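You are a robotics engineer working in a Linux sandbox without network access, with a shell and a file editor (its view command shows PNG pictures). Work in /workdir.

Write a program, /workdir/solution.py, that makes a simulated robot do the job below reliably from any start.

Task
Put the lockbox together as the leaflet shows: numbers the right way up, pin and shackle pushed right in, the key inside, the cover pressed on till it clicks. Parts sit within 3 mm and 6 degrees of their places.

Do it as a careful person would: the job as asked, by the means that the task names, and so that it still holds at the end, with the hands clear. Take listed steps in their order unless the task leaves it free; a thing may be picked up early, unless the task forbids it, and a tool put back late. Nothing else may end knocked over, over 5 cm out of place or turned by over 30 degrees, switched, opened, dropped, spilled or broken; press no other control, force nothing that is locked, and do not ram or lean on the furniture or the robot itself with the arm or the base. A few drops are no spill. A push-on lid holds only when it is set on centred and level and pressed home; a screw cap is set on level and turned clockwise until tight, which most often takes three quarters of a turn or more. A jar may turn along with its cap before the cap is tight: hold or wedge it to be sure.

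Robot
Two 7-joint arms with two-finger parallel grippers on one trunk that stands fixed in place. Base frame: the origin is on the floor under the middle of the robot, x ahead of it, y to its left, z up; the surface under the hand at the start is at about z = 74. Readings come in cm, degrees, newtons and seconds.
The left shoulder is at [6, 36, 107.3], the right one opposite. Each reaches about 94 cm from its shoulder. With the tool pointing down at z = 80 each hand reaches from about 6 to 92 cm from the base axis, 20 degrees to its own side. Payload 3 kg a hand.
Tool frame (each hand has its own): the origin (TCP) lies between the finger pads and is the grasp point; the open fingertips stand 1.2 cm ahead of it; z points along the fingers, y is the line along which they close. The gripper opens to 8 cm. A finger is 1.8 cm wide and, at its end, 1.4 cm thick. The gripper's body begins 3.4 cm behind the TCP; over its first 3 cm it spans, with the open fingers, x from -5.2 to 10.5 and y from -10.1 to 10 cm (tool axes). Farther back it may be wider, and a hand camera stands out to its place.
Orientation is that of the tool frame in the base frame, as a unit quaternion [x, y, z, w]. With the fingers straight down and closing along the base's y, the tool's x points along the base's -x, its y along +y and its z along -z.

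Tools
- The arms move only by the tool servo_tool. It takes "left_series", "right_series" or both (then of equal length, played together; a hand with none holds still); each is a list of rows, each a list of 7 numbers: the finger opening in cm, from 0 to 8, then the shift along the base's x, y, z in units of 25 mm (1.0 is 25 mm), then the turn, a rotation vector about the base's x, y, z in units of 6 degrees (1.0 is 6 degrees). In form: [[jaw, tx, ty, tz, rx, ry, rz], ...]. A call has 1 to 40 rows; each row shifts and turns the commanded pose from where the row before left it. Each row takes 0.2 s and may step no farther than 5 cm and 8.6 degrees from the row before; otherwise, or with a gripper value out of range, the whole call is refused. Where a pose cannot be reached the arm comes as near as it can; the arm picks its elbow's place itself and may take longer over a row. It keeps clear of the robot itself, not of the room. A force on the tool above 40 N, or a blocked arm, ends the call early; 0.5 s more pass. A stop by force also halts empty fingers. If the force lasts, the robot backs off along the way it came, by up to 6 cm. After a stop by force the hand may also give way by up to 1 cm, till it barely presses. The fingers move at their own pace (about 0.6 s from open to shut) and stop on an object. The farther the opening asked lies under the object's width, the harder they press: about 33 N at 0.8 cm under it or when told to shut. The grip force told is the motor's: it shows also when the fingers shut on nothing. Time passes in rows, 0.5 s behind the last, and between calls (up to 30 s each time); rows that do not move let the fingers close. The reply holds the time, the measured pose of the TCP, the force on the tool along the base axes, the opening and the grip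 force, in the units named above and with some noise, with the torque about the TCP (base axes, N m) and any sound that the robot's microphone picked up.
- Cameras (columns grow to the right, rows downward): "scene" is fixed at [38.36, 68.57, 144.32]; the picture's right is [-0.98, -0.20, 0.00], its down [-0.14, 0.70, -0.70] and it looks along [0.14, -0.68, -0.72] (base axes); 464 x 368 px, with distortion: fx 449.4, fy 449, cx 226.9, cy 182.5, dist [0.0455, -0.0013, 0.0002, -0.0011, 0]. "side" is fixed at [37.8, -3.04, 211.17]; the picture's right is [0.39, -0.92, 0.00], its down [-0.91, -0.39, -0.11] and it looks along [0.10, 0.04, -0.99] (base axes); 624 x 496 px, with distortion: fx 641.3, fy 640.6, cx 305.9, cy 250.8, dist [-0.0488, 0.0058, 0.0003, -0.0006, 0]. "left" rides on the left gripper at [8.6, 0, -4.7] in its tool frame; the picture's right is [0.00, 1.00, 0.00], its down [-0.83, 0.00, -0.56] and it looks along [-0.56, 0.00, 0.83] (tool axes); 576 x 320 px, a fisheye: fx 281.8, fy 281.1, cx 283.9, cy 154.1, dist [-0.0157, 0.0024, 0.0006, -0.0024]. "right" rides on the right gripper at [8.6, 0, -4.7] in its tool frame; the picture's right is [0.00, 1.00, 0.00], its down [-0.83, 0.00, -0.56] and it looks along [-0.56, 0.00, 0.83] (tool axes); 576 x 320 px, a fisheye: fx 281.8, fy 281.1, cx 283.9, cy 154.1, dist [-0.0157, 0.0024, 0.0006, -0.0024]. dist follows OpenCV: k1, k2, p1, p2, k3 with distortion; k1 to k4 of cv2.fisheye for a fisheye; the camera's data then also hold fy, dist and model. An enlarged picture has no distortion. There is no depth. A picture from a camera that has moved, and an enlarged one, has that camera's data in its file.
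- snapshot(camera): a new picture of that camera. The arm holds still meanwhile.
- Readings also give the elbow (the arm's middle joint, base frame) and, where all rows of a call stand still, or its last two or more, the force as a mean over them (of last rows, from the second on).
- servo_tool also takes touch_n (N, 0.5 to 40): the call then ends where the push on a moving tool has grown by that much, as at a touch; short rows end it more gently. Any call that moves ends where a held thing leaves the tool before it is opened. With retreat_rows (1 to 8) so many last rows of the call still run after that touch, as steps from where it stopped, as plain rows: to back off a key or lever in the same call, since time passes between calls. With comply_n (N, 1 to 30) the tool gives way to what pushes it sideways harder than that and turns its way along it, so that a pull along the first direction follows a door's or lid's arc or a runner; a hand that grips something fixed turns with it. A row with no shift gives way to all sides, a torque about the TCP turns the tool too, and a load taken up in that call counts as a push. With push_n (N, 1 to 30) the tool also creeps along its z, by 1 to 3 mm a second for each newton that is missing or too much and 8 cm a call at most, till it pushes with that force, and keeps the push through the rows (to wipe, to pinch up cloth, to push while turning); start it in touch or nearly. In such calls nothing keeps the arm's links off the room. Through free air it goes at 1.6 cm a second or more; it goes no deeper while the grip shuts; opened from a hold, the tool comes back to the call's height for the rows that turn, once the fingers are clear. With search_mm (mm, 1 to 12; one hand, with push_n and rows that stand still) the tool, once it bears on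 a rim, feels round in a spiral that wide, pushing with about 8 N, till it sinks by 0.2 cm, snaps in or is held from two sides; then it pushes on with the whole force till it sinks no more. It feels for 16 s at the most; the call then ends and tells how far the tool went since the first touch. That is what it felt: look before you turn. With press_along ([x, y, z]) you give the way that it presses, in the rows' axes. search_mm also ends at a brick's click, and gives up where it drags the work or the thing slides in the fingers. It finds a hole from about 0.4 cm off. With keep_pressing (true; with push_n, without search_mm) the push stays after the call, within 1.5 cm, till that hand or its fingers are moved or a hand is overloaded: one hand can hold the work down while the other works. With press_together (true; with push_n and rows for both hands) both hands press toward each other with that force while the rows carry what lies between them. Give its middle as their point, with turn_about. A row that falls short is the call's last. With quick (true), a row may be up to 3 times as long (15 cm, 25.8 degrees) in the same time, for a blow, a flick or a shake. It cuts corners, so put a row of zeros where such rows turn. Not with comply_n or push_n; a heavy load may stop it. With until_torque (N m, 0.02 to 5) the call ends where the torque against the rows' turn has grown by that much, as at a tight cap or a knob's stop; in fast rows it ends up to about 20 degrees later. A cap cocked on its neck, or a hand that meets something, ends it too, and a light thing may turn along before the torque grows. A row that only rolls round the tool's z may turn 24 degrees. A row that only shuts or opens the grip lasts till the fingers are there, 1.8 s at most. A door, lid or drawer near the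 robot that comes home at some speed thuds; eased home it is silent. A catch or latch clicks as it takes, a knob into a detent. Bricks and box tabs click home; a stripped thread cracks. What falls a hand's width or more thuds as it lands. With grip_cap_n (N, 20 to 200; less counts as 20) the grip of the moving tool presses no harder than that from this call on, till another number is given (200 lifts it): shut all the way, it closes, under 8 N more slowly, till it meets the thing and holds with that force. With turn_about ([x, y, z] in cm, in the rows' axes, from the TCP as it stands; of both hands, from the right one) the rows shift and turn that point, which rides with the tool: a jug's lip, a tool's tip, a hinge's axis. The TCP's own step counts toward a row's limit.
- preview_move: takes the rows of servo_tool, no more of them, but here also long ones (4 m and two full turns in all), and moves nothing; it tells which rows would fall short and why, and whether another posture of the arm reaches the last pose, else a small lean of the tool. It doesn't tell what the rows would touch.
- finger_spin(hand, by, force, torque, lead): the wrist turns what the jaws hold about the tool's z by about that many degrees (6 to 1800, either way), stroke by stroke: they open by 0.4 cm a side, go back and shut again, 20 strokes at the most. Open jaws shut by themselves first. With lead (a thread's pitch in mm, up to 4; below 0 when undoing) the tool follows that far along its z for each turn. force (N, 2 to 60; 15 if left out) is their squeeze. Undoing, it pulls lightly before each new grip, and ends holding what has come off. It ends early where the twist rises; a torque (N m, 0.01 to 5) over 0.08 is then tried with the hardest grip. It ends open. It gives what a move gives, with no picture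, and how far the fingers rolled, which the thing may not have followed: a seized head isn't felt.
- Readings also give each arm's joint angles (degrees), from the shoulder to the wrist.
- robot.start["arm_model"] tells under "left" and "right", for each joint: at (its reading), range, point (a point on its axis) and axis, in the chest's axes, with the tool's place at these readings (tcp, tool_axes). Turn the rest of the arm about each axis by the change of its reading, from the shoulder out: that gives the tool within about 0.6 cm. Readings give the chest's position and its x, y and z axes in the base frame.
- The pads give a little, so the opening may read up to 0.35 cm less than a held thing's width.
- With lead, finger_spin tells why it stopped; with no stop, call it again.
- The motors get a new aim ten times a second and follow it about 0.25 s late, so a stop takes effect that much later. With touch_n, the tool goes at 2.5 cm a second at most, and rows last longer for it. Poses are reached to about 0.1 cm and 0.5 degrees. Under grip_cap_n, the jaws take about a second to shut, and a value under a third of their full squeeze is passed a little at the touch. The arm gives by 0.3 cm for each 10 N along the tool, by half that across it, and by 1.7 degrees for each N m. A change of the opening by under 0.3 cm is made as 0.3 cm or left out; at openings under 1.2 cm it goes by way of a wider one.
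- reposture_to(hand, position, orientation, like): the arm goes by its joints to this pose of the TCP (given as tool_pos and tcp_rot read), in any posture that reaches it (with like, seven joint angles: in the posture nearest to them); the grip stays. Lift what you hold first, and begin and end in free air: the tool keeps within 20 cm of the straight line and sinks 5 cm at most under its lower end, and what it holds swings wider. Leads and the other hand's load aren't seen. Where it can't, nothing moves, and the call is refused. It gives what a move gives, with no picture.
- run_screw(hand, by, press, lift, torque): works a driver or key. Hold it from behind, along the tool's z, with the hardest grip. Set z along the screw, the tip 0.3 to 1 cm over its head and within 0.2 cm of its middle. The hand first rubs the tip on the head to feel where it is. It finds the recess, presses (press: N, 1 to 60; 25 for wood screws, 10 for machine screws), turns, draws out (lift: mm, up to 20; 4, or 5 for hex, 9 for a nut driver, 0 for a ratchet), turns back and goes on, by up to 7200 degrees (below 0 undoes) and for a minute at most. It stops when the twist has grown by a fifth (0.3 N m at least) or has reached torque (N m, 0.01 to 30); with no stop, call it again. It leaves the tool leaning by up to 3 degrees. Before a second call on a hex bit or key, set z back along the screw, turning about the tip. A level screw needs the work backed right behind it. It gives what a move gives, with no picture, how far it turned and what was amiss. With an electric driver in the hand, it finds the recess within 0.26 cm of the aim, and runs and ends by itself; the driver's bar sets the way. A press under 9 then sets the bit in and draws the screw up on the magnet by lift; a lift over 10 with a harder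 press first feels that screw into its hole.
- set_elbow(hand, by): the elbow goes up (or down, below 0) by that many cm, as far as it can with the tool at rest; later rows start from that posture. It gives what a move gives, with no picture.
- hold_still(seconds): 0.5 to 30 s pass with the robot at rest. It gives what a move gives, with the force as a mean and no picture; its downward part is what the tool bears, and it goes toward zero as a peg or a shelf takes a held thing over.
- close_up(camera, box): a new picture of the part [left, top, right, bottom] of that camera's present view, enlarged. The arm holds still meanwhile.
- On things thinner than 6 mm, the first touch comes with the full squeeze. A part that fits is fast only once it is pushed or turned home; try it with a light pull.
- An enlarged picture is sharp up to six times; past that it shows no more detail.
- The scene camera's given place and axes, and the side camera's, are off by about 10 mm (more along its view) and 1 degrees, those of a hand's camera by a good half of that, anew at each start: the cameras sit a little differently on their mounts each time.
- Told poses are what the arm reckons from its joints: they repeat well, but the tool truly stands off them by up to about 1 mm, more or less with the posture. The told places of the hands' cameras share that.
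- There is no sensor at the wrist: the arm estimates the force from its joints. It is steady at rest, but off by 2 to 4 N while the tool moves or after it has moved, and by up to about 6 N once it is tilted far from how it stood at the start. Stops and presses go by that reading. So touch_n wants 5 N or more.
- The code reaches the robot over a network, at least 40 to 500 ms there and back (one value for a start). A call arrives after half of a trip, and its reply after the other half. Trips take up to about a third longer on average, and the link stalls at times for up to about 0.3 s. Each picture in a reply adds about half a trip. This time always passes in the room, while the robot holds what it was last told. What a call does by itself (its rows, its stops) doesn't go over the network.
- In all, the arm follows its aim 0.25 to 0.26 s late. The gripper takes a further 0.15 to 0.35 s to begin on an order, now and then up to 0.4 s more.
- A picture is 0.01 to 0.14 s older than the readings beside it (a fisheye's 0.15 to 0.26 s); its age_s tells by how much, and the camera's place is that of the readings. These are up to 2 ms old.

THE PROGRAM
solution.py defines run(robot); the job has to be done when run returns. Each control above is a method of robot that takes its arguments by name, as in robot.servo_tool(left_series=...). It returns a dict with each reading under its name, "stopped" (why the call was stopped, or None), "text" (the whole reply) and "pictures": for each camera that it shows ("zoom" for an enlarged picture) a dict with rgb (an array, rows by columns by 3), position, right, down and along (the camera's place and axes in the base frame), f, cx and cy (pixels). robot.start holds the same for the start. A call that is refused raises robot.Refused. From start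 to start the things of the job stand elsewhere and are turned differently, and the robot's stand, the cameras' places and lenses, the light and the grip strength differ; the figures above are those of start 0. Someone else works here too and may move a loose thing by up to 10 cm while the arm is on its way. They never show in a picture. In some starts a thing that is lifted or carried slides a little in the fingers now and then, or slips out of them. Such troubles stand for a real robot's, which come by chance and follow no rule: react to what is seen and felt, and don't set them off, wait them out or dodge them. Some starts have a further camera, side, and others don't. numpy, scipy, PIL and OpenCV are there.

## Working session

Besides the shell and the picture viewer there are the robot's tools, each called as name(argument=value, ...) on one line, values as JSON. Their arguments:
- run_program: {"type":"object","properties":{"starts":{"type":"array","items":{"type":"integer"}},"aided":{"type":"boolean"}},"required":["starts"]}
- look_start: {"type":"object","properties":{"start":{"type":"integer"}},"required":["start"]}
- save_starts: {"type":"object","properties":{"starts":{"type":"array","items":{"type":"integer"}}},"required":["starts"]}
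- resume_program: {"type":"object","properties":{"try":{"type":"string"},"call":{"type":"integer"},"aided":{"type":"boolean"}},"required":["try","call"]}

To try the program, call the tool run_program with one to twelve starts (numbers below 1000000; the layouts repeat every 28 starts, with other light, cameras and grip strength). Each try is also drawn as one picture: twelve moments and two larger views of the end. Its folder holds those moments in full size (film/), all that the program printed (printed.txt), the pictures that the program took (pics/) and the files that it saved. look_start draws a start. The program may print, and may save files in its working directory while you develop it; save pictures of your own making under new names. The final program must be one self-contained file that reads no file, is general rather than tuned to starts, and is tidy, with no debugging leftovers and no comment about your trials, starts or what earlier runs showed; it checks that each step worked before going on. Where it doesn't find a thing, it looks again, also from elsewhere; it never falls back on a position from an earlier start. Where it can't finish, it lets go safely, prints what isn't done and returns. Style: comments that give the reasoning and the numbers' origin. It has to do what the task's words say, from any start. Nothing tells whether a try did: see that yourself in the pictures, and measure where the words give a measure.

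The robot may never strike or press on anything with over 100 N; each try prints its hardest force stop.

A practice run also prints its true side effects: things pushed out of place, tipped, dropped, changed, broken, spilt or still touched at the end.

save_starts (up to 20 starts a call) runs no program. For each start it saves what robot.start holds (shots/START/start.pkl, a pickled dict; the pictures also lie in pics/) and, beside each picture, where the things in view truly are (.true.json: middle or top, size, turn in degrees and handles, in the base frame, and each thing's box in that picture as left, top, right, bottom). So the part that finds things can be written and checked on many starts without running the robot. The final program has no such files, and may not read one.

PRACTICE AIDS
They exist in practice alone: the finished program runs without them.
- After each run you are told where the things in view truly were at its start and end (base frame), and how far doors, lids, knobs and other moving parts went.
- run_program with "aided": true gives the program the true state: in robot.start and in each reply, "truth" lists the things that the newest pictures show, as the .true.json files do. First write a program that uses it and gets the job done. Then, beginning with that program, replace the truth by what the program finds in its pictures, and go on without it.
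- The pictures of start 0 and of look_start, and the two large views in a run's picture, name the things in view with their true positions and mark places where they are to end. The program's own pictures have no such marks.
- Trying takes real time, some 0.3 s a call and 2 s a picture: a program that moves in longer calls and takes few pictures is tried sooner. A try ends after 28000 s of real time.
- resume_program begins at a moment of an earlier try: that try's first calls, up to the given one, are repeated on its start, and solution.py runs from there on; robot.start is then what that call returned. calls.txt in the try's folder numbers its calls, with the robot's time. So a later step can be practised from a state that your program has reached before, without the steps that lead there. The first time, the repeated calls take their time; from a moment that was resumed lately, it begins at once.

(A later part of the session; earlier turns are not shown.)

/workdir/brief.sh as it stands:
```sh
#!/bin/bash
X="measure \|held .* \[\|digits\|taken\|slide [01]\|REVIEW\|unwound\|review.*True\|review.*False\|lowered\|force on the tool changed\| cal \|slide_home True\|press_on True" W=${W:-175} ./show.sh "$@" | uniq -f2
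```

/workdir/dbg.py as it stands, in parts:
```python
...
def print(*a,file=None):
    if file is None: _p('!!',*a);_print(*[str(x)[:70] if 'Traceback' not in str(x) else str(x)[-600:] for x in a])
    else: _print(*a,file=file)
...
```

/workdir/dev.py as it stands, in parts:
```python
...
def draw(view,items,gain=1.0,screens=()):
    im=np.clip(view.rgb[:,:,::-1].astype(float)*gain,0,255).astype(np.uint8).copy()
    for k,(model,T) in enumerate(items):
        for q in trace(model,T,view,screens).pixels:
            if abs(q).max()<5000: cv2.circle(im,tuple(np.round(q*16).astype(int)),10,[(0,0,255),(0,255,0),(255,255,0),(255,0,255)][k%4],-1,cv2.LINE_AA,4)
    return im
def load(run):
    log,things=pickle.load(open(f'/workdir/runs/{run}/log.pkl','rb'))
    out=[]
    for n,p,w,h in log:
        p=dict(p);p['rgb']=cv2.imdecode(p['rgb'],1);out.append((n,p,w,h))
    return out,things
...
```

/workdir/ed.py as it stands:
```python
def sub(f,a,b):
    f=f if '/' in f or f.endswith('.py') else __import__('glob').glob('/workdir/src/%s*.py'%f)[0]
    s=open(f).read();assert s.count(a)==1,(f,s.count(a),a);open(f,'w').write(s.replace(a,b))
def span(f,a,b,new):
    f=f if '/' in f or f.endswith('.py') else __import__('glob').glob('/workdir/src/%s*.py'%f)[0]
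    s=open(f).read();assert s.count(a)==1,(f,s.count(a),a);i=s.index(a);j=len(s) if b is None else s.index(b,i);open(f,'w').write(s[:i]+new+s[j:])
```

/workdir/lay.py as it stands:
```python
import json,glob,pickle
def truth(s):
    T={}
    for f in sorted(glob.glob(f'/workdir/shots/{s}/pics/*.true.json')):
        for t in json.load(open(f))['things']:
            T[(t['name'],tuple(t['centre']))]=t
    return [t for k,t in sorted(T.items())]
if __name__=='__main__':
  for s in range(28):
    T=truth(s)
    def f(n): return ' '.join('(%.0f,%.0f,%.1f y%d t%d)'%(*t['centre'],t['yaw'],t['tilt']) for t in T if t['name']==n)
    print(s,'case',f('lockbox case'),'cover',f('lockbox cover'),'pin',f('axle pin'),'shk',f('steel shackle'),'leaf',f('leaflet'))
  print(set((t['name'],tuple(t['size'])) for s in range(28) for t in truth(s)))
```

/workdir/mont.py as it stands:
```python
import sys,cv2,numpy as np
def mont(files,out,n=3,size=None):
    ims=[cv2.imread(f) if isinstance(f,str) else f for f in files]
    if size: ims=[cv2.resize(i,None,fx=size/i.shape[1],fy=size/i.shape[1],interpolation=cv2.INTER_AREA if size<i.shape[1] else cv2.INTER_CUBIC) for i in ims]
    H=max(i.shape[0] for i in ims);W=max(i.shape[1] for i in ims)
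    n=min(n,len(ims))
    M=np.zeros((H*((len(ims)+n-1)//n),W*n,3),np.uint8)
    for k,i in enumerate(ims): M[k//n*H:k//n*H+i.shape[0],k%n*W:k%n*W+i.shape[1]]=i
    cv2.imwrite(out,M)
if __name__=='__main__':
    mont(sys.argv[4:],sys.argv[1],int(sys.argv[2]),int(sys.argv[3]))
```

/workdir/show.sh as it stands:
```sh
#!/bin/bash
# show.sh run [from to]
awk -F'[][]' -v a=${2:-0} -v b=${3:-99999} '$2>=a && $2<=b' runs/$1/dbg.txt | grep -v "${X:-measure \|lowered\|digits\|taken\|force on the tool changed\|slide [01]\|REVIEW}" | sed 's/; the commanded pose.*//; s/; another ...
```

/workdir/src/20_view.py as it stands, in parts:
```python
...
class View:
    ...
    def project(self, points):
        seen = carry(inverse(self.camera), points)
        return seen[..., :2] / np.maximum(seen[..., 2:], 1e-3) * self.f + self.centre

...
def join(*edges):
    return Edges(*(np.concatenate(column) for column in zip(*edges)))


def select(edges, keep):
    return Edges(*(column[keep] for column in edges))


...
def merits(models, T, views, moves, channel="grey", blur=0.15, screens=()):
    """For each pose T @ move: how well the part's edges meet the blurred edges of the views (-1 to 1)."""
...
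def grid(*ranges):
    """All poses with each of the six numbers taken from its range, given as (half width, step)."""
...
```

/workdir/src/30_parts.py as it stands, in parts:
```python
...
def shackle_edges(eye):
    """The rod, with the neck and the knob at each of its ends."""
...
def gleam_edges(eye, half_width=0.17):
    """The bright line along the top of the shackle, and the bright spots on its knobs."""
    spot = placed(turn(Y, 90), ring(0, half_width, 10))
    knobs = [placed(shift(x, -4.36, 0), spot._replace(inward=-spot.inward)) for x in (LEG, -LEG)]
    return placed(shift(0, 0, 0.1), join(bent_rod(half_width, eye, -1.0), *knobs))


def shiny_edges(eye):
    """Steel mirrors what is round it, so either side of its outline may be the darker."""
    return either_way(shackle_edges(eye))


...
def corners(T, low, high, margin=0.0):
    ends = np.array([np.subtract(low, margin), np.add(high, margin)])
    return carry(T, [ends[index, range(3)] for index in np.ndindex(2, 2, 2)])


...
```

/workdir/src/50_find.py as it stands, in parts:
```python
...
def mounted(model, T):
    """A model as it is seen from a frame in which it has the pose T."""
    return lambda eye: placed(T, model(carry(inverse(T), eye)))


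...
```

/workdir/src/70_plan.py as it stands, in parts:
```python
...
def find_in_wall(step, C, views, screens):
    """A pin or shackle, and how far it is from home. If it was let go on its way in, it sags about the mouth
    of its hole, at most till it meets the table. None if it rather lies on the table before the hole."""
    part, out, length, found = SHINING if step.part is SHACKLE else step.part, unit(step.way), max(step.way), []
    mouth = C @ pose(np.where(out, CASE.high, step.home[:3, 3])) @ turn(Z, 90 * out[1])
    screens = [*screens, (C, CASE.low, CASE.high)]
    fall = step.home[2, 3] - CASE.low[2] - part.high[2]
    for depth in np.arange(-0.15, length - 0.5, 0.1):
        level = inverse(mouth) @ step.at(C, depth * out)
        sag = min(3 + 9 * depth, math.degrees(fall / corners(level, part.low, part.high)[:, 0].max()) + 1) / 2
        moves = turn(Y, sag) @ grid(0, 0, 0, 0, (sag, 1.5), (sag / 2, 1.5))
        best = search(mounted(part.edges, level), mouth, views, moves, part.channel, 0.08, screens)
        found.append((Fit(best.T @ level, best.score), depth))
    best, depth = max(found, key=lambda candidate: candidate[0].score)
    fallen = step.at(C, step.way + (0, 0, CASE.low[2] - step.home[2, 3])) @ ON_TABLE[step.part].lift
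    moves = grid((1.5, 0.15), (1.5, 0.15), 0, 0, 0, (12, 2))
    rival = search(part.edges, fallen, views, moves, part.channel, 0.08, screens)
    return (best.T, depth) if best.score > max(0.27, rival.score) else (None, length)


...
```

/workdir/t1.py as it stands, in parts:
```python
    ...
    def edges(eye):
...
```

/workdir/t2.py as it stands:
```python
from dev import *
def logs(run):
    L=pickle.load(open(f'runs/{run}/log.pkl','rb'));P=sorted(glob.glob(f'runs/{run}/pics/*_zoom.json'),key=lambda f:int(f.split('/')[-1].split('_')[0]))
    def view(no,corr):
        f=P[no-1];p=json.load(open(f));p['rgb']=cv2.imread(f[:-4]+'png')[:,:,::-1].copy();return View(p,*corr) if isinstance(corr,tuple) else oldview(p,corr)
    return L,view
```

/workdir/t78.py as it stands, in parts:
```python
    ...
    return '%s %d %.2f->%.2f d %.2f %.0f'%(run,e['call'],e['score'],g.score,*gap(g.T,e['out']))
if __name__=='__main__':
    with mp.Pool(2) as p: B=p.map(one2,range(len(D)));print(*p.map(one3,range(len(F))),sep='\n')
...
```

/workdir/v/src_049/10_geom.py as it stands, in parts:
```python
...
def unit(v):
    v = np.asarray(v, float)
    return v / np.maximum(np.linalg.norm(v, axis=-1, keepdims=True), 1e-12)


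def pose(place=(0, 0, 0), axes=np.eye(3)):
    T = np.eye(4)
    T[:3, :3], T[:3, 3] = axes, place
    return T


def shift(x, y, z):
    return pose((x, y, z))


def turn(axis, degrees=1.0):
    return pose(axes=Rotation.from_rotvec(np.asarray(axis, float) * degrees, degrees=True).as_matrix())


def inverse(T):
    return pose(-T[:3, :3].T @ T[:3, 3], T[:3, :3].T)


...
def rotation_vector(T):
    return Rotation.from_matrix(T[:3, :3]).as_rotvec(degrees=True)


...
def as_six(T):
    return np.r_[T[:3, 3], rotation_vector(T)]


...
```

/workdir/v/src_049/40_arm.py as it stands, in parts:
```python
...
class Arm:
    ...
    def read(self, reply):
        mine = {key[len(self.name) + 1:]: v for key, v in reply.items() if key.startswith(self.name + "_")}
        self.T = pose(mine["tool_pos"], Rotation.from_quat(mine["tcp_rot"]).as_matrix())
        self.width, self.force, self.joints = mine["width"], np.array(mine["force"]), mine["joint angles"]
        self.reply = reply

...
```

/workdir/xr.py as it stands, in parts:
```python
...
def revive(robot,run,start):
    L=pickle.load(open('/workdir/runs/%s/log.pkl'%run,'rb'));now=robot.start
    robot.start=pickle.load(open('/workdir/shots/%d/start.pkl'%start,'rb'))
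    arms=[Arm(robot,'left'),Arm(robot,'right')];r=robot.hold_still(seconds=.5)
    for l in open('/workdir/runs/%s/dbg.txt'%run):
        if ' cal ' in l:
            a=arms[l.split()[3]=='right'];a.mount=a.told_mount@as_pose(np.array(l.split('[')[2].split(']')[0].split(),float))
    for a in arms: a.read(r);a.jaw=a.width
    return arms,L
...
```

```bash
cd /workdir; ./brief.sh 054_start133 | cut -c1-170 | head -90
```

```text
[80] 130s table 74.000 [-1.5  0.2 -0.4]
[80] 130s SURVEY case(60.6 -7.1 102) cover(75.6 29.2 84) key(66.5 5.0 -31) pin(64.3 -33.1 -85) shackle(83.6 -14.6 -56) wheel(50.2 -21.8 151) wheel(73.9 -3.7 58) wheel(76.
[80] 130s PLAN wheel 1 : wheel at [ 50.2 -21.8] 151, right arm, cost 0.3 (grip 0 lean 0) 
[85] 169s PLAN wheel 1 : wheel at [ 50.2 -22. ] 151, right arm, cost 0.3 (grip 0 lean 0) 
[114] 216s PLAN wheel 2 : wheel at [73.9 -3.7] 58, right arm, cost 0.6 (grip 0 lean 0) 
[117] 222s PLAN wheel 2 : wheel at [74.  -3.7] -120, right arm, cost 0.6 (grip 0 lean 0) 
[148] 272s PLAN wheel 3 : wheel at [76.3  6.9] 41, left arm, cost 0.8 (grip 0 lean 0) 
[156] 290s PLAN wheel 3 : wheel at [76.3  6.9] -134, left arm, cost 0.8 (grip 0 lean 0) 
[194] 355s PLAN pin : pin at [ 64.3 -33.1] -85, right arm, cost 0.3 (grip 0 lean 3) 
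[245] 441s PLAN shackle : shackle at [ 83.6 -14.6] -56, right arm, cost 2.0 (grip 1 lean 11) -> [44. -2.] 108
[268] 488s PLAN shackle : shackle at [44. -2.] 108, right arm, cost 0.1 (grip 0 lean 0) 
[322] 562s PLAN key : key at [66.5  5. ] -31, right arm, cost 0.7 (grip 0 lean 0) 
[369] 627s PLAN cover : cover at [75.6 29.2] 84, left arm, cost 0.8 (grip 0 lean 5) 
[382] 649s !! the cover isn't where it was seen; looking again
[452] 745s SURVEY case(60.8 -7.3 103) shackle(51.8 -9.6 106) cover(75.5 29.2 84)
[452] 745s PLAN shackle : shackle at [51.8 -9.6] 106, right arm, cost 0.0 (grip 0 lean 0) 
[521] 864s !! the shackle isn't in its place; looking again
[595] 968s SURVEY case(61.0 -7.3 102) shackle(52.0 -9.5 105) cover(75.2 28.1 94)
[595] 968s PLAN shackle : shackle at [52.  -9.5] 105, right arm, cost 0.1 (grip 0 lean 5) 
[657] 1064s !! the shackle isn't in its place; looking again
[732] 1176s SURVEY case(61.3 -7.2 103) shackle(52.3 -9.5 106) cover(75.3 28.1 95)
[732] 1176s PLAN shackle : shackle at [52.3 -9.5] 106, right arm, cost 0.0 (grip 0 lean 5) 
[799] 1277s !! the shackle isn't in its place; looking again
[874] 1388s SURVEY case(61.8 -7.2 103) cover(75.6 29.2 84)
[874] 1388s PLAN cover : cover at [75.6 29.2] 84, left arm, cost 0.8 (grip 0 lean 5) -> [50.  6.] -35
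[885] 1414s !! the cover isn't where it was seen; looking again
[970] 1544s SURVEY case(61.7 -7.2 103) shackle(52.9 -9.3 104) cover(75.5 29.2 85)
[970] 1544s PLAN shackle : shackle at [52.9 -9.3] 104, right arm, cost 0.0 (grip 0 lean 3) 
[1000] 1606s !! the case isn't where it was seen; looking again
[1100] 1763s SURVEY case(61.3 -7.5 103) cover(75.1 28.1 94)
[1190] 1932s   FALLEN shackle 0.23 3 [80.35 22.14 74.31] [-24.  25.] off [ 1.12 -0.02 -0.08]
[1190] 1932s !! the shackle isn't where it was seen; looking again
[1257] 2033s SURVEY case(61.2 -7.5 103) cover(75.2 28.1 94)
[1351] 2198s SURVEY case(40.0 -15.9 -136) cover(75.5 29.2 84) shackle(48.5 -10.3 105)
[1351] 2198s PLAN shackle : shackle at [ 48.5 -10.3] 105, right arm, cost 0.3 (grip 0 lean 0) 
[1411] 2321s !! the shackle isn't in its place; looking again
[1484] 2434s SURVEY case(39.8 -15.7 -137) shackle(46.1 -22.6 -140) cover(75.5 29.2 84)
[1484] 2434s PLAN shackle : shackle at [ 46.1 -22.6] -140, right arm, cost 0.4 (grip 0 lean 0) 
[1599] 2613s SURVEY case(43.0 -18.9 -137) shackle(49.5 -26.2 -140) cover(75.1 28.1 94)
[1599] 2613s PLAN shackle : shackle at [ 49.5 -26.2] -140, right arm, cost 1.8 (grip 0 lean 5) 
[1667] 2734s !! the shackle isn't in its place; looking again
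[1752] 2872s SURVEY case(42.8 -18.5 -137) shackle(49.1 -25.7 -140) cover(75.3 28.1 94)
[1752] 2872s PLAN shackle : shackle at [ 49.1 -25.7] -140, right arm, cost 1.8 (grip 0 lean 1) 
[1878] 3078s SURVEY case(46.3 -21.9 -139) cover(75.6 29.2 84)
[1878] 3078s PLAN cover : cover at [75.6 29.2] 84, left arm, cost 0.7 (grip 0 lean 5) 
[1891] 3111s !! the cover isn't where it was seen; looking again
[1984] 3258s SURVEY case(46.2 -21.9 -140) shackle(52.0 -28.7 -141) cover(88.8 -8.2 -65)
[1984] 3258s PLAN shackle : shackle at [ 52.  -28.7] -141, right arm, cost 1.7 (grip 0 lean 3) 
[2047] 3362s !! the shackle isn't in its place; looking again
[2127] 3482s SURVEY case(46.0 -21.7 -140) shackle(52.2 -29.2 -143)
[2127] 3482s PLAN shackle : shackle at [ 52.2 -29.2] -143, right arm, cost 0.2 (grip 0 lean 4) 
[2188] 3585s !! the shackle isn't in its place; looking again
[2277] 3720s SURVEY case(45.8 -21.4 -140) shackle(52.3 -29.3 -142) cover(75.2 28.1 95)
[2277] 3720s PLAN shackle : shackle at [ 52.3 -29.3] -142, right arm, cost 0.2 (grip 0 lean 12) 
[2295] 3765s !! the right hand has lost what it held; looking again
[2390] 3915s SURVEY case(45.4 -20.7 -140) shackle(51.7 -28.7 -143)
[2390] 3915s PLAN shackle : shackle at [ 51.7 -28.7] -143, right arm, cost 0.2 (grip 0 lean 12) 
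[2395] 3938s !! the shackle isn't where it was seen; looking again
[2494] 4090s SURVEY case(45.5 -20.7 -140) shackle(51.8 -28.6 -143)
[2494] 4090s PLAN shackle : shackle at [ 51.8 -28.6] -143, right arm, cost 0.2 (grip 0 lean 12) 
[2499] 4112s !! the shackle isn't where it was seen; looking again
[2577] 4225s SURVEY case(45.0 -21.1 -140) shackle(51.4 -29.0 -143)
[2577] 4225s PLAN shackle : shackle at [ 51.4 -29. ] -143, right arm, cost 0.2 (grip 0 lean 12) 
[2586] 4253s !! the shackle isn't where it was seen; looking again
[2667] 4372s SURVEY case(45.4 -20.7 -140) shackle(51.7 -28.7 -143)
[2794] 4593s   FALLEN wheel 0.15 3 [ 64.32 -20.78  74.38] [ 46. -38.] off [-0.41 -0.96 -0.22]
[2794] 4593s !! the wheel isn't where it was seen; looking again
[2864] 4700s SURVEY case(40.0 -32.0 -140) cover(75.2 28.1 95) pin(39.8 -33.7 -143) shackle(83.6 39.3 152)
[2864] 4700s PLAN pin : case at [ 40. -32.] -140, right arm, cost 3.5 (grip 3 lean 0) -> [46.  0.] -20
[2884] 4760s !! something is in the way of the case; looking again
[2970] 4896s SURVEY case(39.2 -31.0 -140) cover(75.3 28.1 94) shackle(44.0 -36.9 38)
[2970] 4896s PLAN shackle : shackle at [ 44.  -36.9] 38, right arm, cost 3.2 (grip 2 lean 0) -> [ 54. -16.] 38
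[2975] 4930s !! the shackle isn't where it was seen; looking again
[3095] 5139s   FALLEN wheel 0.22 3 [78.57 26.02 74.51] [-18.  -1.] off [ 0.47  0.37 -1.04]
[3095] 5139s !! the wheel isn't where it was seen; looking again
[3156] 5227s SURVEY case(38.7 -31.4 -140) pin(38.9 -32.6 -142) shackle(41.1 -30.4 39)
[3156] 5227s PLAN pin : case at [ 38.7 -31.4] -140, left arm, cost 4.5 (grip 3 lean 0) -> [46.  0.] 174
[3179] 5294s !! something is in the way of the case; looking again
[3242] 5383s    preview left (row 22: the arm would meet the other arm; short by 3.8 cm and 1.0 degrees; no clear posture reaches the last pose from here; it does with th
[3243] 5383s    preview left (row 25: the arm is stretched; short by 4.0 cm and 1.0 degrees; no clear posture reaches the last pose from here; it does with the tool turne
[3244] 5383s    preview left (row 27: the arm is stretched; short by 3.8 cm and 0.0 degrees; no clear posture reaches the last pose from here; it does with the tool turne
[3245] 5383s    preview left (row 24: the arm is stretched; short by 1.9 cm and 1.0 degrees; no clear posture reaches the last pose from here; it does with the tool turne
[3246] 5383s    preview left (row 26: the arm is stretched; short by 3.7 cm and 0.0 degrees; no clear posture reaches the last pose from here; it does with the tool turne
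[3255] 5401s SURVEY case(38.7 -29.9 -140) shackle(44.9 -38.1 -141)
[3364] 5600s SURVEY case(52.0 -12.0 39) shackle(45.9 -4.7 42)
[3364] 5600s PLAN shackle : shackle at [45.9 -4.7] 42, right arm, cost 0.1 (grip 0 lean 6) 
[3425] 5698s !! the shackle isn't in its place; looking again
[3429] 5708s !! not done: shackle, key, cover
[3429] 5708s real 2776s pics 810
```

```bash
cd /workdir; R=runs/054_start133; python3 mont.py v/a.png 3 520 $R/n312_review.jpg $R/n322_review.jpg $R/n440_review.jpg $R/n447_review.jpg $R/n382_cover.jpg runs/048_start57/n381_review.jpg
```

```text
(no output)
```

View /workdir/v/a.png

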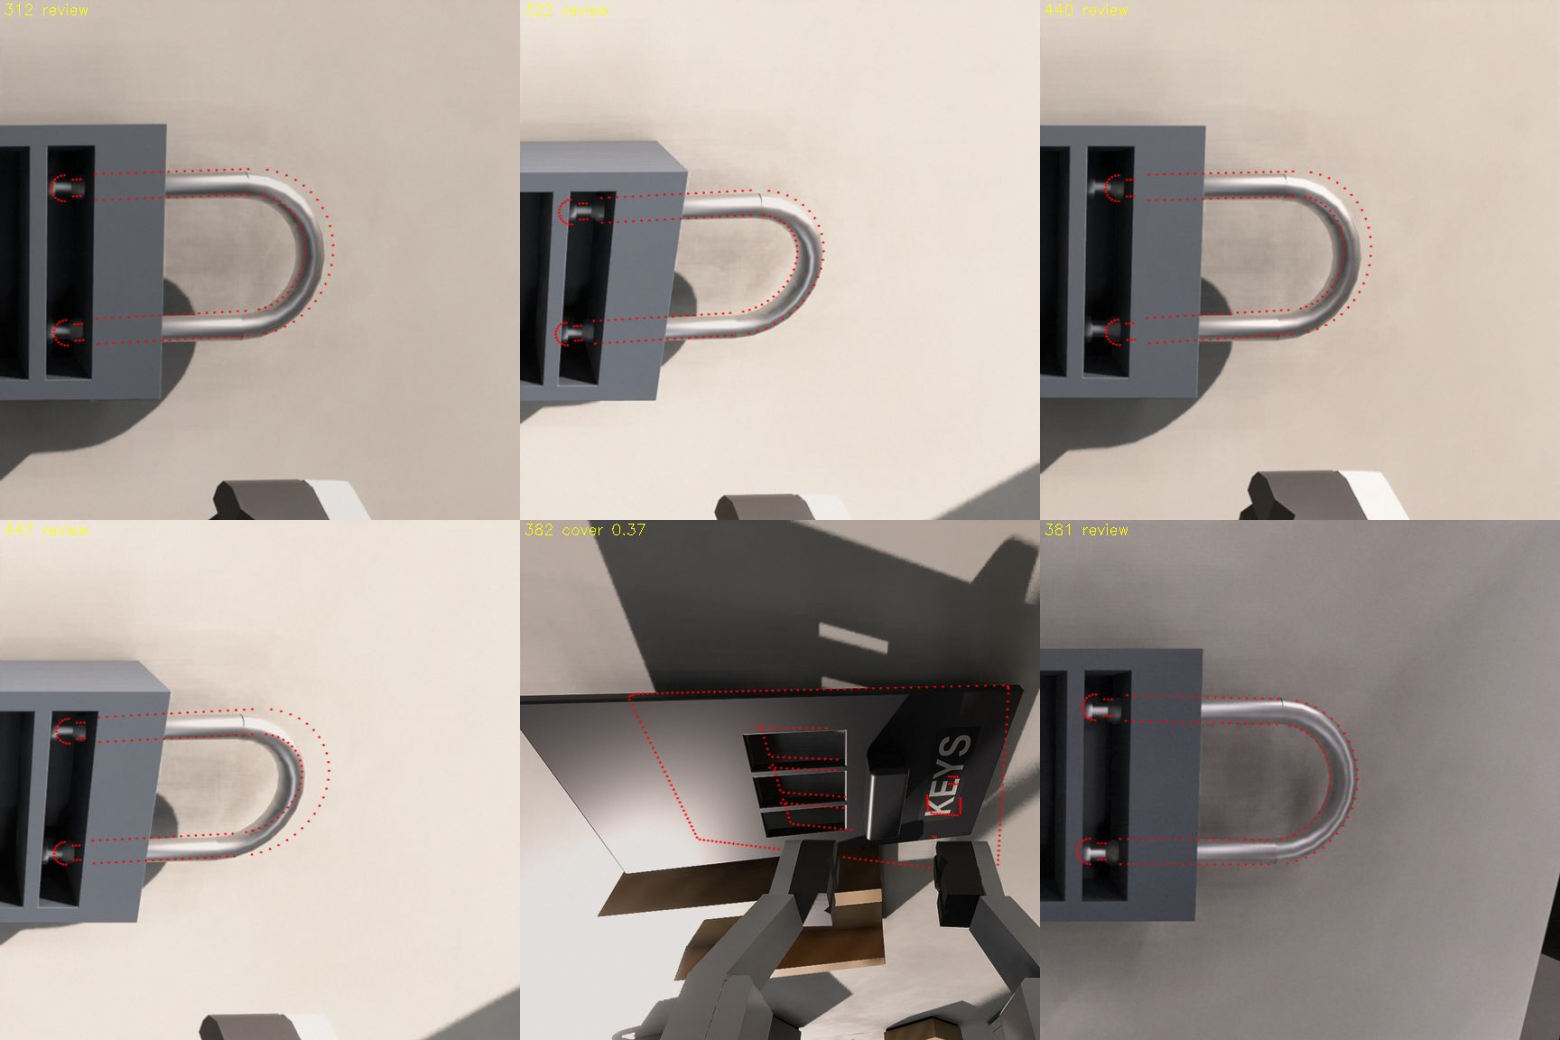

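```bash
cd /workdir; cat dev.py | head -30; cat t72.py; cat ov.py; ls runs | awk -F_ '{print $1}' | uniq | tr '\n' ' '; for r in runs/0[345]*; do n=$(grep -c "review shackle" $r/dbg.txt 2>/dev/null); m=$(grep "review shackle False \[" $r/dbg.txt 2>/dev/null| wc -l); k=$(grep "review pin False \[" $r/dbg.txt 2>/dev/null| wc -l); [ "$m$k" != "00" ] && echo $r $n $m $k; done
```

```text
import glob,pickle,sys,cv2,numpy as np
np.set_printoptions(suppress=True,linewidth=200,precision=3)
for _f in sorted(glob.glob('/workdir/src/[0-8]*.py')): exec(compile(open(_f).read(),_f,'exec'))
from mont import mont
MOUNT = shift(8.58, 0, -4.765) @ turn(Y, -34.2) @ turn(Z, 90)
def oldview(p,corr=np.eye(4)):
    u,_,vt=np.linalg.svd(np.array([p['right'],p['down'],p['along']]).T);told=pose(p['position'],u@vt)
    v=View(p,told@inverse(MOUNT),MOUNT@corr);v.told=told;return v
from lay import truth
def draw(view,items,gain=1.0,screens=()):
    im=np.clip(view.rgb[:,:,::-1].astype(float)*gain,0,255).astype(np.uint8).copy()
    for k,(model,T) in enumerate(items):
        for q in trace(model,T,view,screens).pixels:
            if abs(q).max()<5000: cv2.circle(im,tuple(np.round(q*16).astype(int)),10,[(0,0,255),(0,255,0),(255,255,0),(255,0,255)][k%4],-1,cv2.LINE_AA,4)
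    return im
def load(run):
    log,things=pickle.load(open(f'/workdir/runs/{run}/log.pkl','rb'))
    out=[]
    for n,p,w,h in log:
        p=dict(p);p['rgb']=cv2.imdecode(p['rgb'],1);out.append((n,p,w,h))
    return out,things
from scipy.optimize import least_squares
def tru(t,z=None):
    c=np.array(t['centre'],float)
    if z is not None:c[2]=z
    return pose(c)@turn(Z,t['yaw'])
def dimfit(make,d0,groups,spread,channel='grey',reaches=(8,5,3,3),dw=None,verbose=True,screens=()):
    """make(d,k)->model for view k ; groups: list of [T,views]; refines d and T"""
    d=np.array(d0,float);dw=np.ones(len(d))*2 if dw is None else np.array(dw,float);spread=np.array(spread,float)
    T0=[g[0] for g in groups]
from rs import *
import io,contextlib,multiprocessing as mp
for k in list(RESTS):
    if k is not COVER: del RESTS[k]
_t=Scene.tilted_cover;S=[]
def tc(s,T):
    f=_t(s,T);S.append('%.2f'%f.score);return f
Scene.tilted_cover=tc
def one(a):
    run,c=a;S.clear()
    with contextlib.redirect_stdout(io.StringIO()): sc,*_=rescene(run,c)
    t=[t for t in truth(int(run.split('start')[1])%28) if t['name']=='lockbox cover'][0];th=sc.of(COVER)
    return '%s %d tilt %d %s %s'%(run,c,t['tilt'],'off %.1f %d'%(np.linalg.norm(th[0].T[:2,3]-t['centre'][:2]),(yaw_of(th[0].T)-t['yaw']+180)%360-180) if th else 'MISSING',S)
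jobs=[]
for f in sorted(glob.glob('runs/04[2368]_*/log.pkl')):
    run=f.split('/')[1];L,_=logs(run);C=[e['call'] for e in L if e['kind']=='survey' and len(e['done'])<7]
    jobs+=[(run,c) for c in (C if int(run.split('start')[1])%28==24 else C[:1])]
with mp.Pool(2) as p:
    for s in p.imap(one,jobs): print(s,flush=True)
from rs import *
run,call,ks=sys.argv[1],int(sys.argv[2]),[int(k) for k in sys.argv[3:]]
sc,arms,todo,views=rescene(run,call)
ims=[]
for k in ks:
    o=sc.overviews[k];im=draw(o.view,[(t.part.edges,t.T) for t in sc.things]);im2=o.view.rgb[:,:,::-1].copy();im2[o.tints['dark']]=(255,0,0);im2[o.tints['wood']]=(0,160,255);im2[~o.untaken]//=2
    ims.append(np.vstack([cv2.resize(im,(560,525)),cv2.resize(im2,(560,525))]))
h=sc.heights();im=np.zeros(MAP_SHAPE+(3,),np.uint8);im[sc.bare]=(200,200,200);k=h>74
im[k]=cv2.applyColorMap(np.uint8(np.clip((h-74)*30,0,255)),cv2.COLORMAP_JET)[k];im=np.ascontiguousarray(im[::-1,::-1])
ims.append(np.vstack([cv2.resize(im,(560,525)),np.zeros((525,560,3),np.uint8)]))
cv2.imwrite('v/a.png',np.hstack(ims))
003 004 005 006 008 009 010 011 012 013 014 015 016 017 018 019 020 021 022 023 024 025 026 027 028 029 030 031 032 033 034 035 036 037 038 039 040 041 042 043 045 046 047 048 049 054 055 runs/034_start5 30 27 0
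runs/042_start14 5 1 0
runs/043_start47 6 1 0
runs/054_start133 96 74 0
runs/054_start140 6 0 4
```

```bash
cd /workdir; cat > t79.py <<'E'
# reviews of pin / shackle: all logged ones
from t2 import *
import multiprocessing as mp
def cases(run,step):
    L,view=logs(run);out=[];prev=None;vs=[]
    for e in L:
        if e['kind']=='review' and e['step']==step:
            if prev is None or not np.allclose(prev['C'],e['C']) or e['call']-prev['call']>16 or prev['out'][1] or len(vs)==3: vs=[]
            v=view(e['no'],e['corr']);v.camera=e['camera'];vs=vs+[v];prev=e
            out.append((e,vs))
    return out
def one(a):
    run,step=a;s=[]
    try: cs=cases(run,step)
    except Exception as x: return run+' '+repr(x)
    for e,vs in cs[:int(sys.argv[3]) if len(sys.argv)>3 else 99]:
        T,d=find_in_wall(STEPS[step],e['C'],vs,e['screens'])
        six=None if T is None else as_six(inverse(STEPS[step].at(e['C']))@T)
        s.append('%d/%d:'%(e['call'],len(vs))+('-' if T is None else '%.2f(%.0f)'%(d,six[3 if step==4 else 4])))
    return run[4:]+' '+' '.join(s)
if __name__=='__main__':
    runs=[f.split('/')[1] for f in sorted(glob.glob('runs/%s/log.pkl'%sys.argv[2]))]
    with mp.Pool(2) as p:
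        for s in p.imap(one,[(r,int(sys.argv[1])) for r in runs]): print(s,flush=True)
E
python3 - <<'E'
from ed import *
sub('70','''    part, out, length, found = SHINING if step.part is SHACKLE else step.part, unit(step.way), max(step.way), []
''','''    part, out, length, found = step.part, unit(step.way), max(step.way), []
''')
sub('70','''    screens = [*screens, (C, CASE.low, CASE.high)]
''','''    # The shackle's knobs show in the slot, while the wheels hide most of the pin.
    screens = [*screens, *((C, *box) for box in (WALLS if part is SHACKLE else [(CASE.low, CASE.high)]))]
''')
E
time OMP_NUM_THREADS=1 python3 t79.py 4 '0[45][3689]_*' 4;  OMP_NUM_THREADS=1 python3 t79.py 4 '054_*' 45
```

```text
start43 318/1:0.05(-2) 412/1:0.05(-2)
start44 304/1:0.05(-0) 351/1:0.25(-6)
start46 363/1:- 369/2:- 375/3:- 428/1:-
start47 328/1:- 334/2:- 340/3:- 419/1:0.55(-2)
start48 301/1:1.05(-12) 340/1:0.95(-12)
start50 447/1:0.05(-2) 489/1:0.05(-2)
start51 351/1:0.45(-1) 397/1:0.05(-2)
start52 687/1:-0.05(0) 730/1:-0.05(0) 782/1:-0.05(0) 831/1:0.05(-2)
start53 298/1:0.05(-2) 350/1:0.05(-2)
start54 281/1:0.25(-6) 348/1:0.25(-6) 394/1:0.25(-6)
start55 334/1:1.05(-12) 348/2:0.65(-7) 358/3:0.05(-2) 397/1:0.45(-4)
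start56 296/1:-0.05(0) 341/1:0.05(-2)
start57 381/1:1.05(-11) 443/1:0.95(-9) 525/1:0.95(-10) 564/1:1.05(-9)
start58 331/1:0.05(-2) 377/1:1.05(-12)
start59 406/1:0.35(-6) 452/1:0.45(-7)
start60 312/1:- 322/2:- 328/3:- 408/1:-
start61 339/1:0.05(-2) 387/1:-0.05(0)
start80 713/1:0.55(-8) 758/1:0.85(-11)
start62 560/1:- 570/2:- 574/3:- 703/1:-
start63 332/1:0.05(-2) 380/1:-0.05(0)
start64 516/1:0.05(-2) 558/1:0.05(-2)
start65 348/1:- 358/2:- 364/3:- 453/1:-
start66 329/1:-0.05(0) 403/1:-0.05(0) 443/1:0.05(-2)
start67 459/1:0.05(-2) 511/1:1.05(-12)
start120 426/1:- 436/2:- 442/3:- 575/1:- 585/2:- 590/3:- 668/1:- 678/2:- 682/3:- 725/1:0.35(-5) 772/1:0.05(-0)
start133 312/1:0.25(-6) 322/2:0.05(-2) 363/1:-0.05(0) 369/2:0.05(-2) 440/1:-0.05(0) 447/2:-0.05(0) 452/3:0.05(-2) 504/1:-0.05(0) 515/2:0.05(-2) 521/3:0.05(-2) 578/1:-0.05(0) 589/2:0.05(-2) 595/3:0.05(-2) 643/1:0.05(-0) 652/2:0.05(-2) 657/3:0.05(-2) 711/1:0.05(-2) 721/2:0.05(-2) 732/3:0.05(-2) 783/1:0.05(-2) 793/2:0.05(-2) 799/3:0.05(-2) 863/1:0.05(-2) 874/2:0.05(-2) 957/1:0.05(-2) 964/2:0.05(-2) 970/3:0.05(-2) 1085/1:- 1096/2:- 1100/3:- 1158/1:- 1168/2:- 1173/3:- 1243/1:- 1253/2:- 1257/3:- 1333/1:- 1345/2:- 1351/3:- 1394/1:0.05(-2) 1406/2:0.05(-2) 1411/3:0.05(-2) 1467/1:0.15(-4) 1478/2:0.05(-2) 1484/3:0.05(-2)
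start136 373/1:0.85(-11) 443/1:0.25(-6) 486/1:0.95(-12) 547/1:0.85(-11)
start140 576/1:- 586/2:- 590/3:- 683/1:- 693/2:- 700/3:-
start147 340/1:0.05(-2) 388/1:0.05(-2)
start62 319/1:0.05(-0) 362/1:0.05(-0)
real	0m7.804s
user	0m10.193s
sys	0m0.726s
```

```bash
cd /workdir; cat > t80.py <<'E'
# merit tables for shackle-in-wall: per guise, over (depth, sag, yaw)
from t79 import *
def knob_edges(eye):
    e=shackle_edges(eye);e=select(e,e.points[:,1]<-3.5);return e._replace(inward=-e.inward)
def spot_edges(eye):
    e=gleam_edges(eye);return select(e,e.points[:,1]<-3.9)
def ends(eye):
    e=shiny_edges(eye);return select(e,e.points[:,1]<-3.5)
def bow(eye):
    e=shiny_edges(eye);return select(e,e.points[:,1]>1.6)
G={'shin':(SHINING.edges,'grey',.08),'out':(shiny_edges,'grey',.08),'out4':(shiny_edges,'grey',.04),'knob':(knob_edges,'grey',.06),'spot':(spot_edges,'grey',.08),'ends':(ends,'grey',.05),'dark':(shackle_edges,'grey',.06),'steel':(shackle_edges,'steel',.08),'gleam':(gleam_edges,'grey',.08)}
def table(C,views,screens):
    step=STEPS[4];part=SHACKLE;out=unit(step.way);length=max(step.way)
    mouth = C @ pose(np.where(out, CASE.high, step.home[:3, 3])) @ turn(Z, 90 * out[1])
    screens=[*screens,*((C,*w) for w in WALLS)];fall = step.home[2, 3] - CASE.low[2] - part.high[2]
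    D=[];M={k:[] for k in G}
    for depth in np.arange(-0.15, 2, 0.1):
        level = inverse(mouth) @ step.at(C, depth * out)
        sag = min(3 + 9 * depth, math.degrees(fall / corners(level, part.low, part.high)[:, 0].max()) + 1) / 2
        moves = turn(Y, sag) @ grid(0, 0, 0, 0, (sag, 1.5), (sag / 2, 1.5))
        D+=[(depth,*rotation_vector(m)[1:]) for m in moves]
        for k,(e,ch,b) in G.items(): M[k].append(merits(mounted(e,level),mouth,views,moves,ch,b,screens))
    return np.array(D),{k:np.concatenate(v) for k,v in M.items()}
def one(run):
    r=[]
    try: cs=cases(run,4)
    except Exception as x: return r
    for e,vs in cs[:27 if '133' in run else 12]:
        if e['out'][0] is None: continue
        r.append((run,e['call'],len(vs),*table(e['C'],vs,e['screens'])))
    return r
if __name__=='__main__':
    runs=[f.split('/')[1] for f in sorted(glob.glob('runs/0[45][3689]_*/log.pkl')+glob.glob('runs/054*/log.pkl'))]
    with mp.Pool(2) as p: R=sum(p.map(one,runs),[])
    pickle.dump(R,open('v/t80.pkl','wb'));print(len(R))
E
time OMP_NUM_THREADS=1 python3 t80.py; cat > t81.py <<'E'
import pickle,numpy as np,itertools
R=pickle.load(open('v/t80.pkl','rb'))
def ev(w,show=False):
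    mg=[];ds=[]
    for run,c,n,D,M in R:
        m=sum(M[k]*v for k,v in w.items())/sum(w.values())
        mg.append(m[D[:,0]<.2].max()-m[D[:,0]>.4].max());ds.append(D[m.argmax(),0])
        if show and ds[-1]>.1: print(run,c,n,'%.2f %.3f %.2f'%(ds[-1],mg[-1],m.max()),D[m.argmax()].round(1))
    mg=np.array(mg);ds=np.array(ds);return (ds>.2).sum(),(ds>.4).sum(),np.percentile(mg,[0,5,50]).round(3)
ks=list(R[0][4])
res=[(ev({k:1 for k in c}),c) for n in (1,2,3) for c in itertools.combinations(ks,n)]
for r,c in res[:len(ks)]: print(c,r)
for r,c in sorted(res,key=lambda r:(r[0][0],-r[0][2][1]))[:16]: print(c,r)
E
python3 t81.py
```

```text
95
('shin',) (np.int64(30), np.int64(14), array([-0.078, -0.051,  0.063]))
('out',) (np.int64(30), np.int64(22), array([-0.076, -0.017,  0.033]))
('out4',) (np.int64(21), np.int64(8), array([-0.048, -0.023,  0.059]))
('knob',) (np.int64(10), np.int64(10), array([-0.154, -0.086,  0.146]))
('spot',) (np.int64(80), np.int64(36), array([-0.314, -0.214,  0.001]))
('ends',) (np.int64(15), np.int64(15), array([-0.204, -0.144,  0.104]))
('dark',) (np.int64(46), np.int64(45), array([-0.258, -0.1  ,  0.002]))
('steel',) (np.int64(82), np.int64(78), array([-0.062, -0.037, -0.01 ]))
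('gleam',) (np.int64(46), np.int64(17), array([-0.177, -0.119,  0.124]))
('out', 'out4', 'knob') (np.int64(2), np.int64(2), array([-0.034,  0.015,  0.097]))
('out4', 'knob', 'dark') (np.int64(2), np.int64(2), array([-0.02 ,  0.012,  0.128]))
('out', 'knob', 'dark') (np.int64(3), np.int64(2), array([-0.012,  0.013,  0.129]))
('out', 'out4', 'ends') (np.int64(4), np.int64(3), array([-0.049,  0.005,  0.079]))
('knob', 'dark') (np.int64(5), np.int64(5), array([-0.037,  0.007,  0.148]))
('knob', 'dark', 'steel') (np.int64(5), np.int64(5), array([-0.02 ,  0.006,  0.104]))
('out4', 'knob', 'steel') (np.int64(5), np.int64(5), array([-0.049,  0.004,  0.084]))
('out', 'knob', 'steel') (np.int64(5), np.int64(5), array([-0.045,  0.002,  0.078]))
('out4', 'knob') (np.int64(5), np.int64(5), array([-0.068,  0.001,  0.12 ]))
('out', 'knob') (np.int64(5), np.int64(5), array([-0.064, -0.004,  0.111]))
('knob', 'dark', 'gleam') (np.int64(6), np.int64(4), array([-0.027,  0.006,  0.138]))
('shin', 'out', 'knob') (np.int64(6), np.int64(6), array([-0.049, -0.012,  0.102]))
('out', 'ends', 'dark') (np.int64(7), np.int64(4), array([-0.027,  0.005,  0.104]))
('out', 'knob', 'gleam') (np.int64(7), np.int64(5), array([-0.031,  0.002,  0.134]))
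('out4', 'knob', 'gleam') (np.int64(7), np.int64(5), array([-0.028, -0.   ,  0.131]))
('shin', 'knob', 'dark') (np.int64(7), np.int64(6), array([-0.022, -0.002,  0.128]))
real	0m40.272s
user	0m55.058s
sys	0m1.131s
```

```bash
cd /workdir; cat >> t81.py <<'E'
ev({'knob':1},True);print();ev({'out4':1,'knob':1,'dark':1},True);print();ev({'out4':1,'knob':1,'dark':1,'shin':1},True)
E
python3 t81.py | tail -n +26; cat > t82.py <<'E'
from t80 import *
ims=[]
for a in sys.argv[1:]:
    run,c=a.split(':')
    for e,vs in cases(run,4):
        if e['call']==int(c):
            v=vs[-1];C=e['C'];im=draw(v,[(knob_edges,STEPS[4].at(C))],2.0,[(C,*w) for w in WALLS])
            p=v.project(corners(C,(-3.3,3.4,-1.9),(3.3,5.8,0)));lo=np.maximum(p.min(0),0).astype(int);hi=p.max(0).astype(int)
            im=im[lo[1]:hi[1],lo[0]:hi[0]]
            if im.shape[0]<im.shape[1]: im=np.ascontiguousarray(np.rot90(im))
            im=cv2.resize(im,(260,640));cv2.putText(im,a[4:],(2,14),0,.5,(0,255,255));ims.append(im)
cv2.imwrite('v/a.png',np.vstack([np.hstack(ims[:6]),np.hstack(ims[6:12])]) if len(ims)>=12 else np.hstack(ims))
E
```

```text
046_start51 397 1 0.15 0.209 0.97 [ 0.2  0.7 -1.5]
046_start55 358 3 0.75 -0.122 0.70 [ 0.8  9.4 -1.5]
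046_start56 341 1 1.25 -0.007 0.84 [1.3 1.1 0. ]
049_start66 403 1 1.35 -0.017 0.82 [ 1.4 -0.3  0. ]
054_start133 452 3 0.95 -0.148 0.69 [1.  4.3 0. ]
054_start133 521 3 0.55 -0.067 0.68 [0.6 2.5 0. ]
054_start133 595 3 0.45 -0.097 0.70 [0.5 6.5 0. ]
054_start133 657 3 0.75 -0.081 0.66 [ 0.8  7.9 -1.5]
054_start133 732 3 0.95 -0.132 0.69 [1.  4.3 0. ]
054_start133 799 3 0.75 -0.063 0.67 [0.8 6.4 0. ]
054_start133 970 3 0.45 -0.154 0.69 [0.5 6.5 0. ]

046_start55 358 3 0.45 -0.020 0.35 [0.5 6.5 1.5]
049_start65 785 1 0.15 0.068 0.32 [ 0.2  3.7 -1.5]
054_start133 595 3 0.45 -0.007 0.43 [0.5 6.5 0. ]

049_start65 785 1 0.25 0.060 0.37 [ 0.2  4.1 -1.5]
049_start65 855 1 0.25 0.106 0.42 [ 0.2  5.6 -1.5]
```

```bash
cd /workdir; python3 - <<'E'
import re
s=open('t80.py').read()
s=re.sub(r"G=\{.*\}\n","G={'shin':(SHINING.edges,'grey',.05),'out':(shiny_edges,'grey',.05),'knob':(knob_edges,'grey',.05),'dark':(shackle_edges,'grey',.05),'gleam':(gleam_edges,'grey',.05),'all':(lambda eye:join(SHINING.edges(eye),*[knob_edges(eye)]*4),'grey',.05)}\n",s)
s=s.replace("r.append((run,e['call'],len(vs),*table(e['C'],vs,e['screens'])))","r.append((run,e['call'],len(vs),*table(e['C']@shift(0,-float(sys.argv[1]),0),vs,e['screens'])))")
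open('t80.py','w').write(s)
E
OMP_NUM_THREADS=1 python3 t80.py 0; python3 t81.py | head -22; cp v/t80.pkl v/t80_0.pkl; OMP_NUM_THREADS=1 python3 t80.py 0.35; python3 - <<'E'
import pickle,numpy as np
for f in ('v/t80_0.pkl','v/t80.pkl'):
  R=pickle.load(open(f,'rb'))
  for w in (('shin','out','knob'),('out','knob','dark'),('shin','out','knob','dark'),('out','knob'),('knob','dark','gleam'),('knob','dark','shin')):
    for pr in (0,0.03):
        ds=[];sc=[]
        for run,c,n,D,M in R:
            m=sum(M[k] for k in w)/len(w)-pr*np.minimum(D[:,0],1);ds.append(D[m.argmax(),0]);sc.append(m.max())
        print(w,pr,dict(zip(*[x.tolist() for x in np.unique(np.round(ds,2),return_counts=True)])),np.percentile(sc,[0,5,50]).round(2))
E
```

```text
95
('shin',) (np.int64(25), np.int64(7), array([-0.052, -0.023,  0.069]))
('out',) (np.int64(21), np.int64(8), array([-0.052, -0.023,  0.055]))
('knob',) (np.int64(11), np.int64(11), array([-0.161, -0.069,  0.146]))
('dark',) (np.int64(42), np.int64(37), array([-0.235, -0.096,  0.009]))
('gleam',) (np.int64(50), np.int64(19), array([-0.127, -0.084,  0.119]))
('all',) (np.int64(23), np.int64(7), array([-0.054, -0.003,  0.065]))
('out', 'knob', 'dark') (np.int64(3), np.int64(2), array([-0.022,  0.018,  0.126]))
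('out', 'knob') (np.int64(5), np.int64(5), array([-0.063,  0.013,  0.123]))
('knob', 'dark') (np.int64(5), np.int64(5), array([-0.04 ,  0.01 ,  0.149]))
('shin', 'knob', 'dark') (np.int64(6), np.int64(5), array([-0.023,  0.003,  0.117]))
('knob', 'dark', 'gleam') (np.int64(7), np.int64(4), array([-0.037,  0.004,  0.129]))
('knob', 'dark', 'all') (np.int64(8), np.int64(5), array([-0.015,  0.001,  0.111]))
('shin', 'out', 'knob') (np.int64(8), np.int64(6), array([-0.044, -0.014,  0.107]))
('out', 'knob', 'all') (np.int64(8), np.int64(6), array([-0.04 , -0.015,  0.102]))
('shin', 'knob', 'all') (np.int64(8), np.int64(6), array([-0.073, -0.031,  0.092]))
('out', 'knob', 'gleam') (np.int64(9), np.int64(5), array([-0.039, -0.003,  0.116]))
('knob', 'all') (np.int64(9), np.int64(7), array([-0.081, -0.052,  0.113]))
('out', 'dark') (np.int64(10), np.int64(5), array([-0.072,  0.003,  0.076]))
('shin', 'knob') (np.int64(10), np.int64(8), array([-0.079, -0.059,  0.11 ]))
('knob',) (np.int64(11), np.int64(11), array([-0.161, -0.069,  0.146]))
('knob', 'gleam', 'all') (np.int64(12), np.int64(8), array([-0.075, -0.029,  0.116]))
('knob', 'gleam') (np.int64(12), np.int64(8), array([-0.096, -0.052,  0.14 ]))
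95
('shin', 'out', 'knob') 0 {-0.05: 52, 0.05: 35, 0.25: 2, 0.45: 5, 0.55: 1} [0.42 0.46 0.57]
('shin', 'out', 'knob') 0.03 {-0.05: 55, 0.05: 33, 0.25: 1, 0.45: 5, 0.55: 1} [0.4  0.46 0.57]
('out', 'knob', 'dark') 0 {-0.15: 1, -0.05: 71, 0.05: 20, 0.25: 1, 0.45: 2} [0.32 0.37 0.46]
('out', 'knob', 'dark') 0.03 {-0.15: 2, -0.05: 77, 0.05: 15, 0.45: 1} [0.32 0.37 0.46]
('shin', 'out', 'knob', 'dark') 0 {-0.05: 55, 0.05: 35, 0.15: 2, 0.25: 3} [0.32 0.36 0.44]
('shin', 'out', 'knob', 'dark') 0.03 {-0.15: 1, -0.05: 60, 0.05: 33, 0.25: 1} [0.32 0.36 0.44]
('out', 'knob') 0 {-0.15: 6, -0.05: 61, 0.05: 23, 0.45: 4, 0.95: 1} [0.5  0.54 0.66]
('out', 'knob') 0.03 {-0.15: 6, -0.05: 68, 0.05: 17, 0.45: 4} [0.49 0.54 0.66]
('knob', 'dark', 'gleam') 0 {-0.15: 10, -0.05: 30, 0.05: 42, 0.15: 6, 0.25: 3, 0.45: 4} [0.31 0.34 0.43]
('knob', 'dark', 'gleam') 0.03 {-0.15: 11, -0.05: 33, 0.05: 41, 0.15: 6, 0.25: 2, 0.45: 2} [0.31 0.34 0.43]
('knob', 'dark', 'shin') 0 {-0.15: 1, -0.05: 53, 0.05: 33, 0.15: 2, 0.25: 1, 0.45: 4, 0.55: 1} [0.31 0.35 0.43]
('knob', 'dark', 'shin') 0.03 {-0.15: 1, -0.05: 58, 0.05: 33, 0.15: 1, 0.45: 2} [0.31 0.35 0.43]
('shin', 'out', 'knob') 0 {0.05: 3, 0.15: 2, 0.25: 1, 0.35: 1, 0.65: 1, 0.75: 18, 1.05: 2, 1.15: 11, 1.25: 38, 1.35: 18} [0.32 0.35 0.42]
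('shin', 'out', 'knob') 0.03 {0.05: 6, 0.15: 3, 0.25: 5, 0.35: 1, 0.65: 1, 0.75: 20, 1.05: 1, 1.15: 11, 1.25: 31, 1.35: 16} [0.3  0.33 0.4 ]
('out', 'knob', 'dark') 0 {0.25: 20, 0.35: 2, 0.45: 1, 0.75: 16, 0.85: 1, 1.15: 10, 1.25: 28, 1.35: 17} [0.24 0.26 0.33]
('out', 'knob', 'dark') 0.03 {0.25: 30, 0.35: 2, 0.45: 1, 0.75: 15, 0.85: 1, 1.15: 8, 1.25: 23, 1.35: 15} [0.22 0.23 0.31]
('shin', 'out', 'knob', 'dark') 0 {0.25: 15, 0.35: 5, 0.55: 1, 0.75: 20, 0.85: 1, 1.05: 1, 1.15: 13, 1.25: 28, 1.35: 11} [0.24 0.27 0.33]
('shin', 'out', 'knob', 'dark') 0.03 {0.05: 1, 0.25: 23, 0.35: 5, 0.45: 1, 0.75: 24, 0.85: 1, 1.05: 1, 1.15: 8, 1.25: 22, 1.35: 9} [0.23 0.24 0.31]
('out', 'knob') 0 {0.05: 1, 0.15: 3, 0.25: 6, 0.75: 12, 0.85: 1, 1.15: 11, 1.25: 41, 1.35: 20} [0.35 0.38 0.47]
('out', 'knob') 0.03 {0.05: 2, 0.15: 14, 0.25: 9, 0.75: 11, 0.85: 1, 1.15: 11, 1.25: 29, 1.35: 18} [0.35 0.36 0.44]
('knob', 'dark', 'gleam') 0 {0.25: 7, 0.35: 1, 0.75: 21, 0.85: 7, 1.15: 4, 1.25: 47, 1.35: 8} [0.2  0.24 0.34]
('knob', 'dark', 'gleam') 0.03 {0.05: 2, 0.25: 17, 0.35: 1, 0.75: 25, 0.85: 4, 1.15: 3, 1.25: 35, 1.35: 8} [0.19 0.23 0.31]
('knob', 'dark', 'shin') 0 {0.05: 2, 0.25: 5, 0.35: 5, 0.45: 1, 0.75: 16, 0.85: 1, 1.15: 13, 1.25: 40, 1.35: 12} [0.21 0.24 0.29]
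('knob', 'dark', 'shin') 0.03 {0.05: 5, 0.15: 1, 0.25: 13, 0.35: 5, 0.45: 1, 0.75: 19, 0.85: 1, 1.15: 10, 1.25: 28, 1.35: 12} [0.19 0.22 0.28]Traceback (most recent call last):
  File "/workdir/t81.py", line 14, in <module>
    ev({'knob':1},True);print();ev({'out4':1,'knob':1,'dark':1},True);print();ev({'out4':1,'knob':1,'dark':1,'shin':1},True)
                                ~~^^^^^^^^^^^^^^^^^^^^^^^^^^^^^^^^^^^
  File "/workdir/t81.py", line 6, in ev
    m=sum(M[k]*v for k,v in w.items())/sum(w.values())
      ~~~^^^^^^^^^^^^^^^^^^^^^^^^^^^^^
  File "/workdir/t81.py", line 6, in <genexpr>
    m=sum(M[k]*v for k,v in w.items())/sum(w.values())
          ~^^^
KeyError: 'out4'
```

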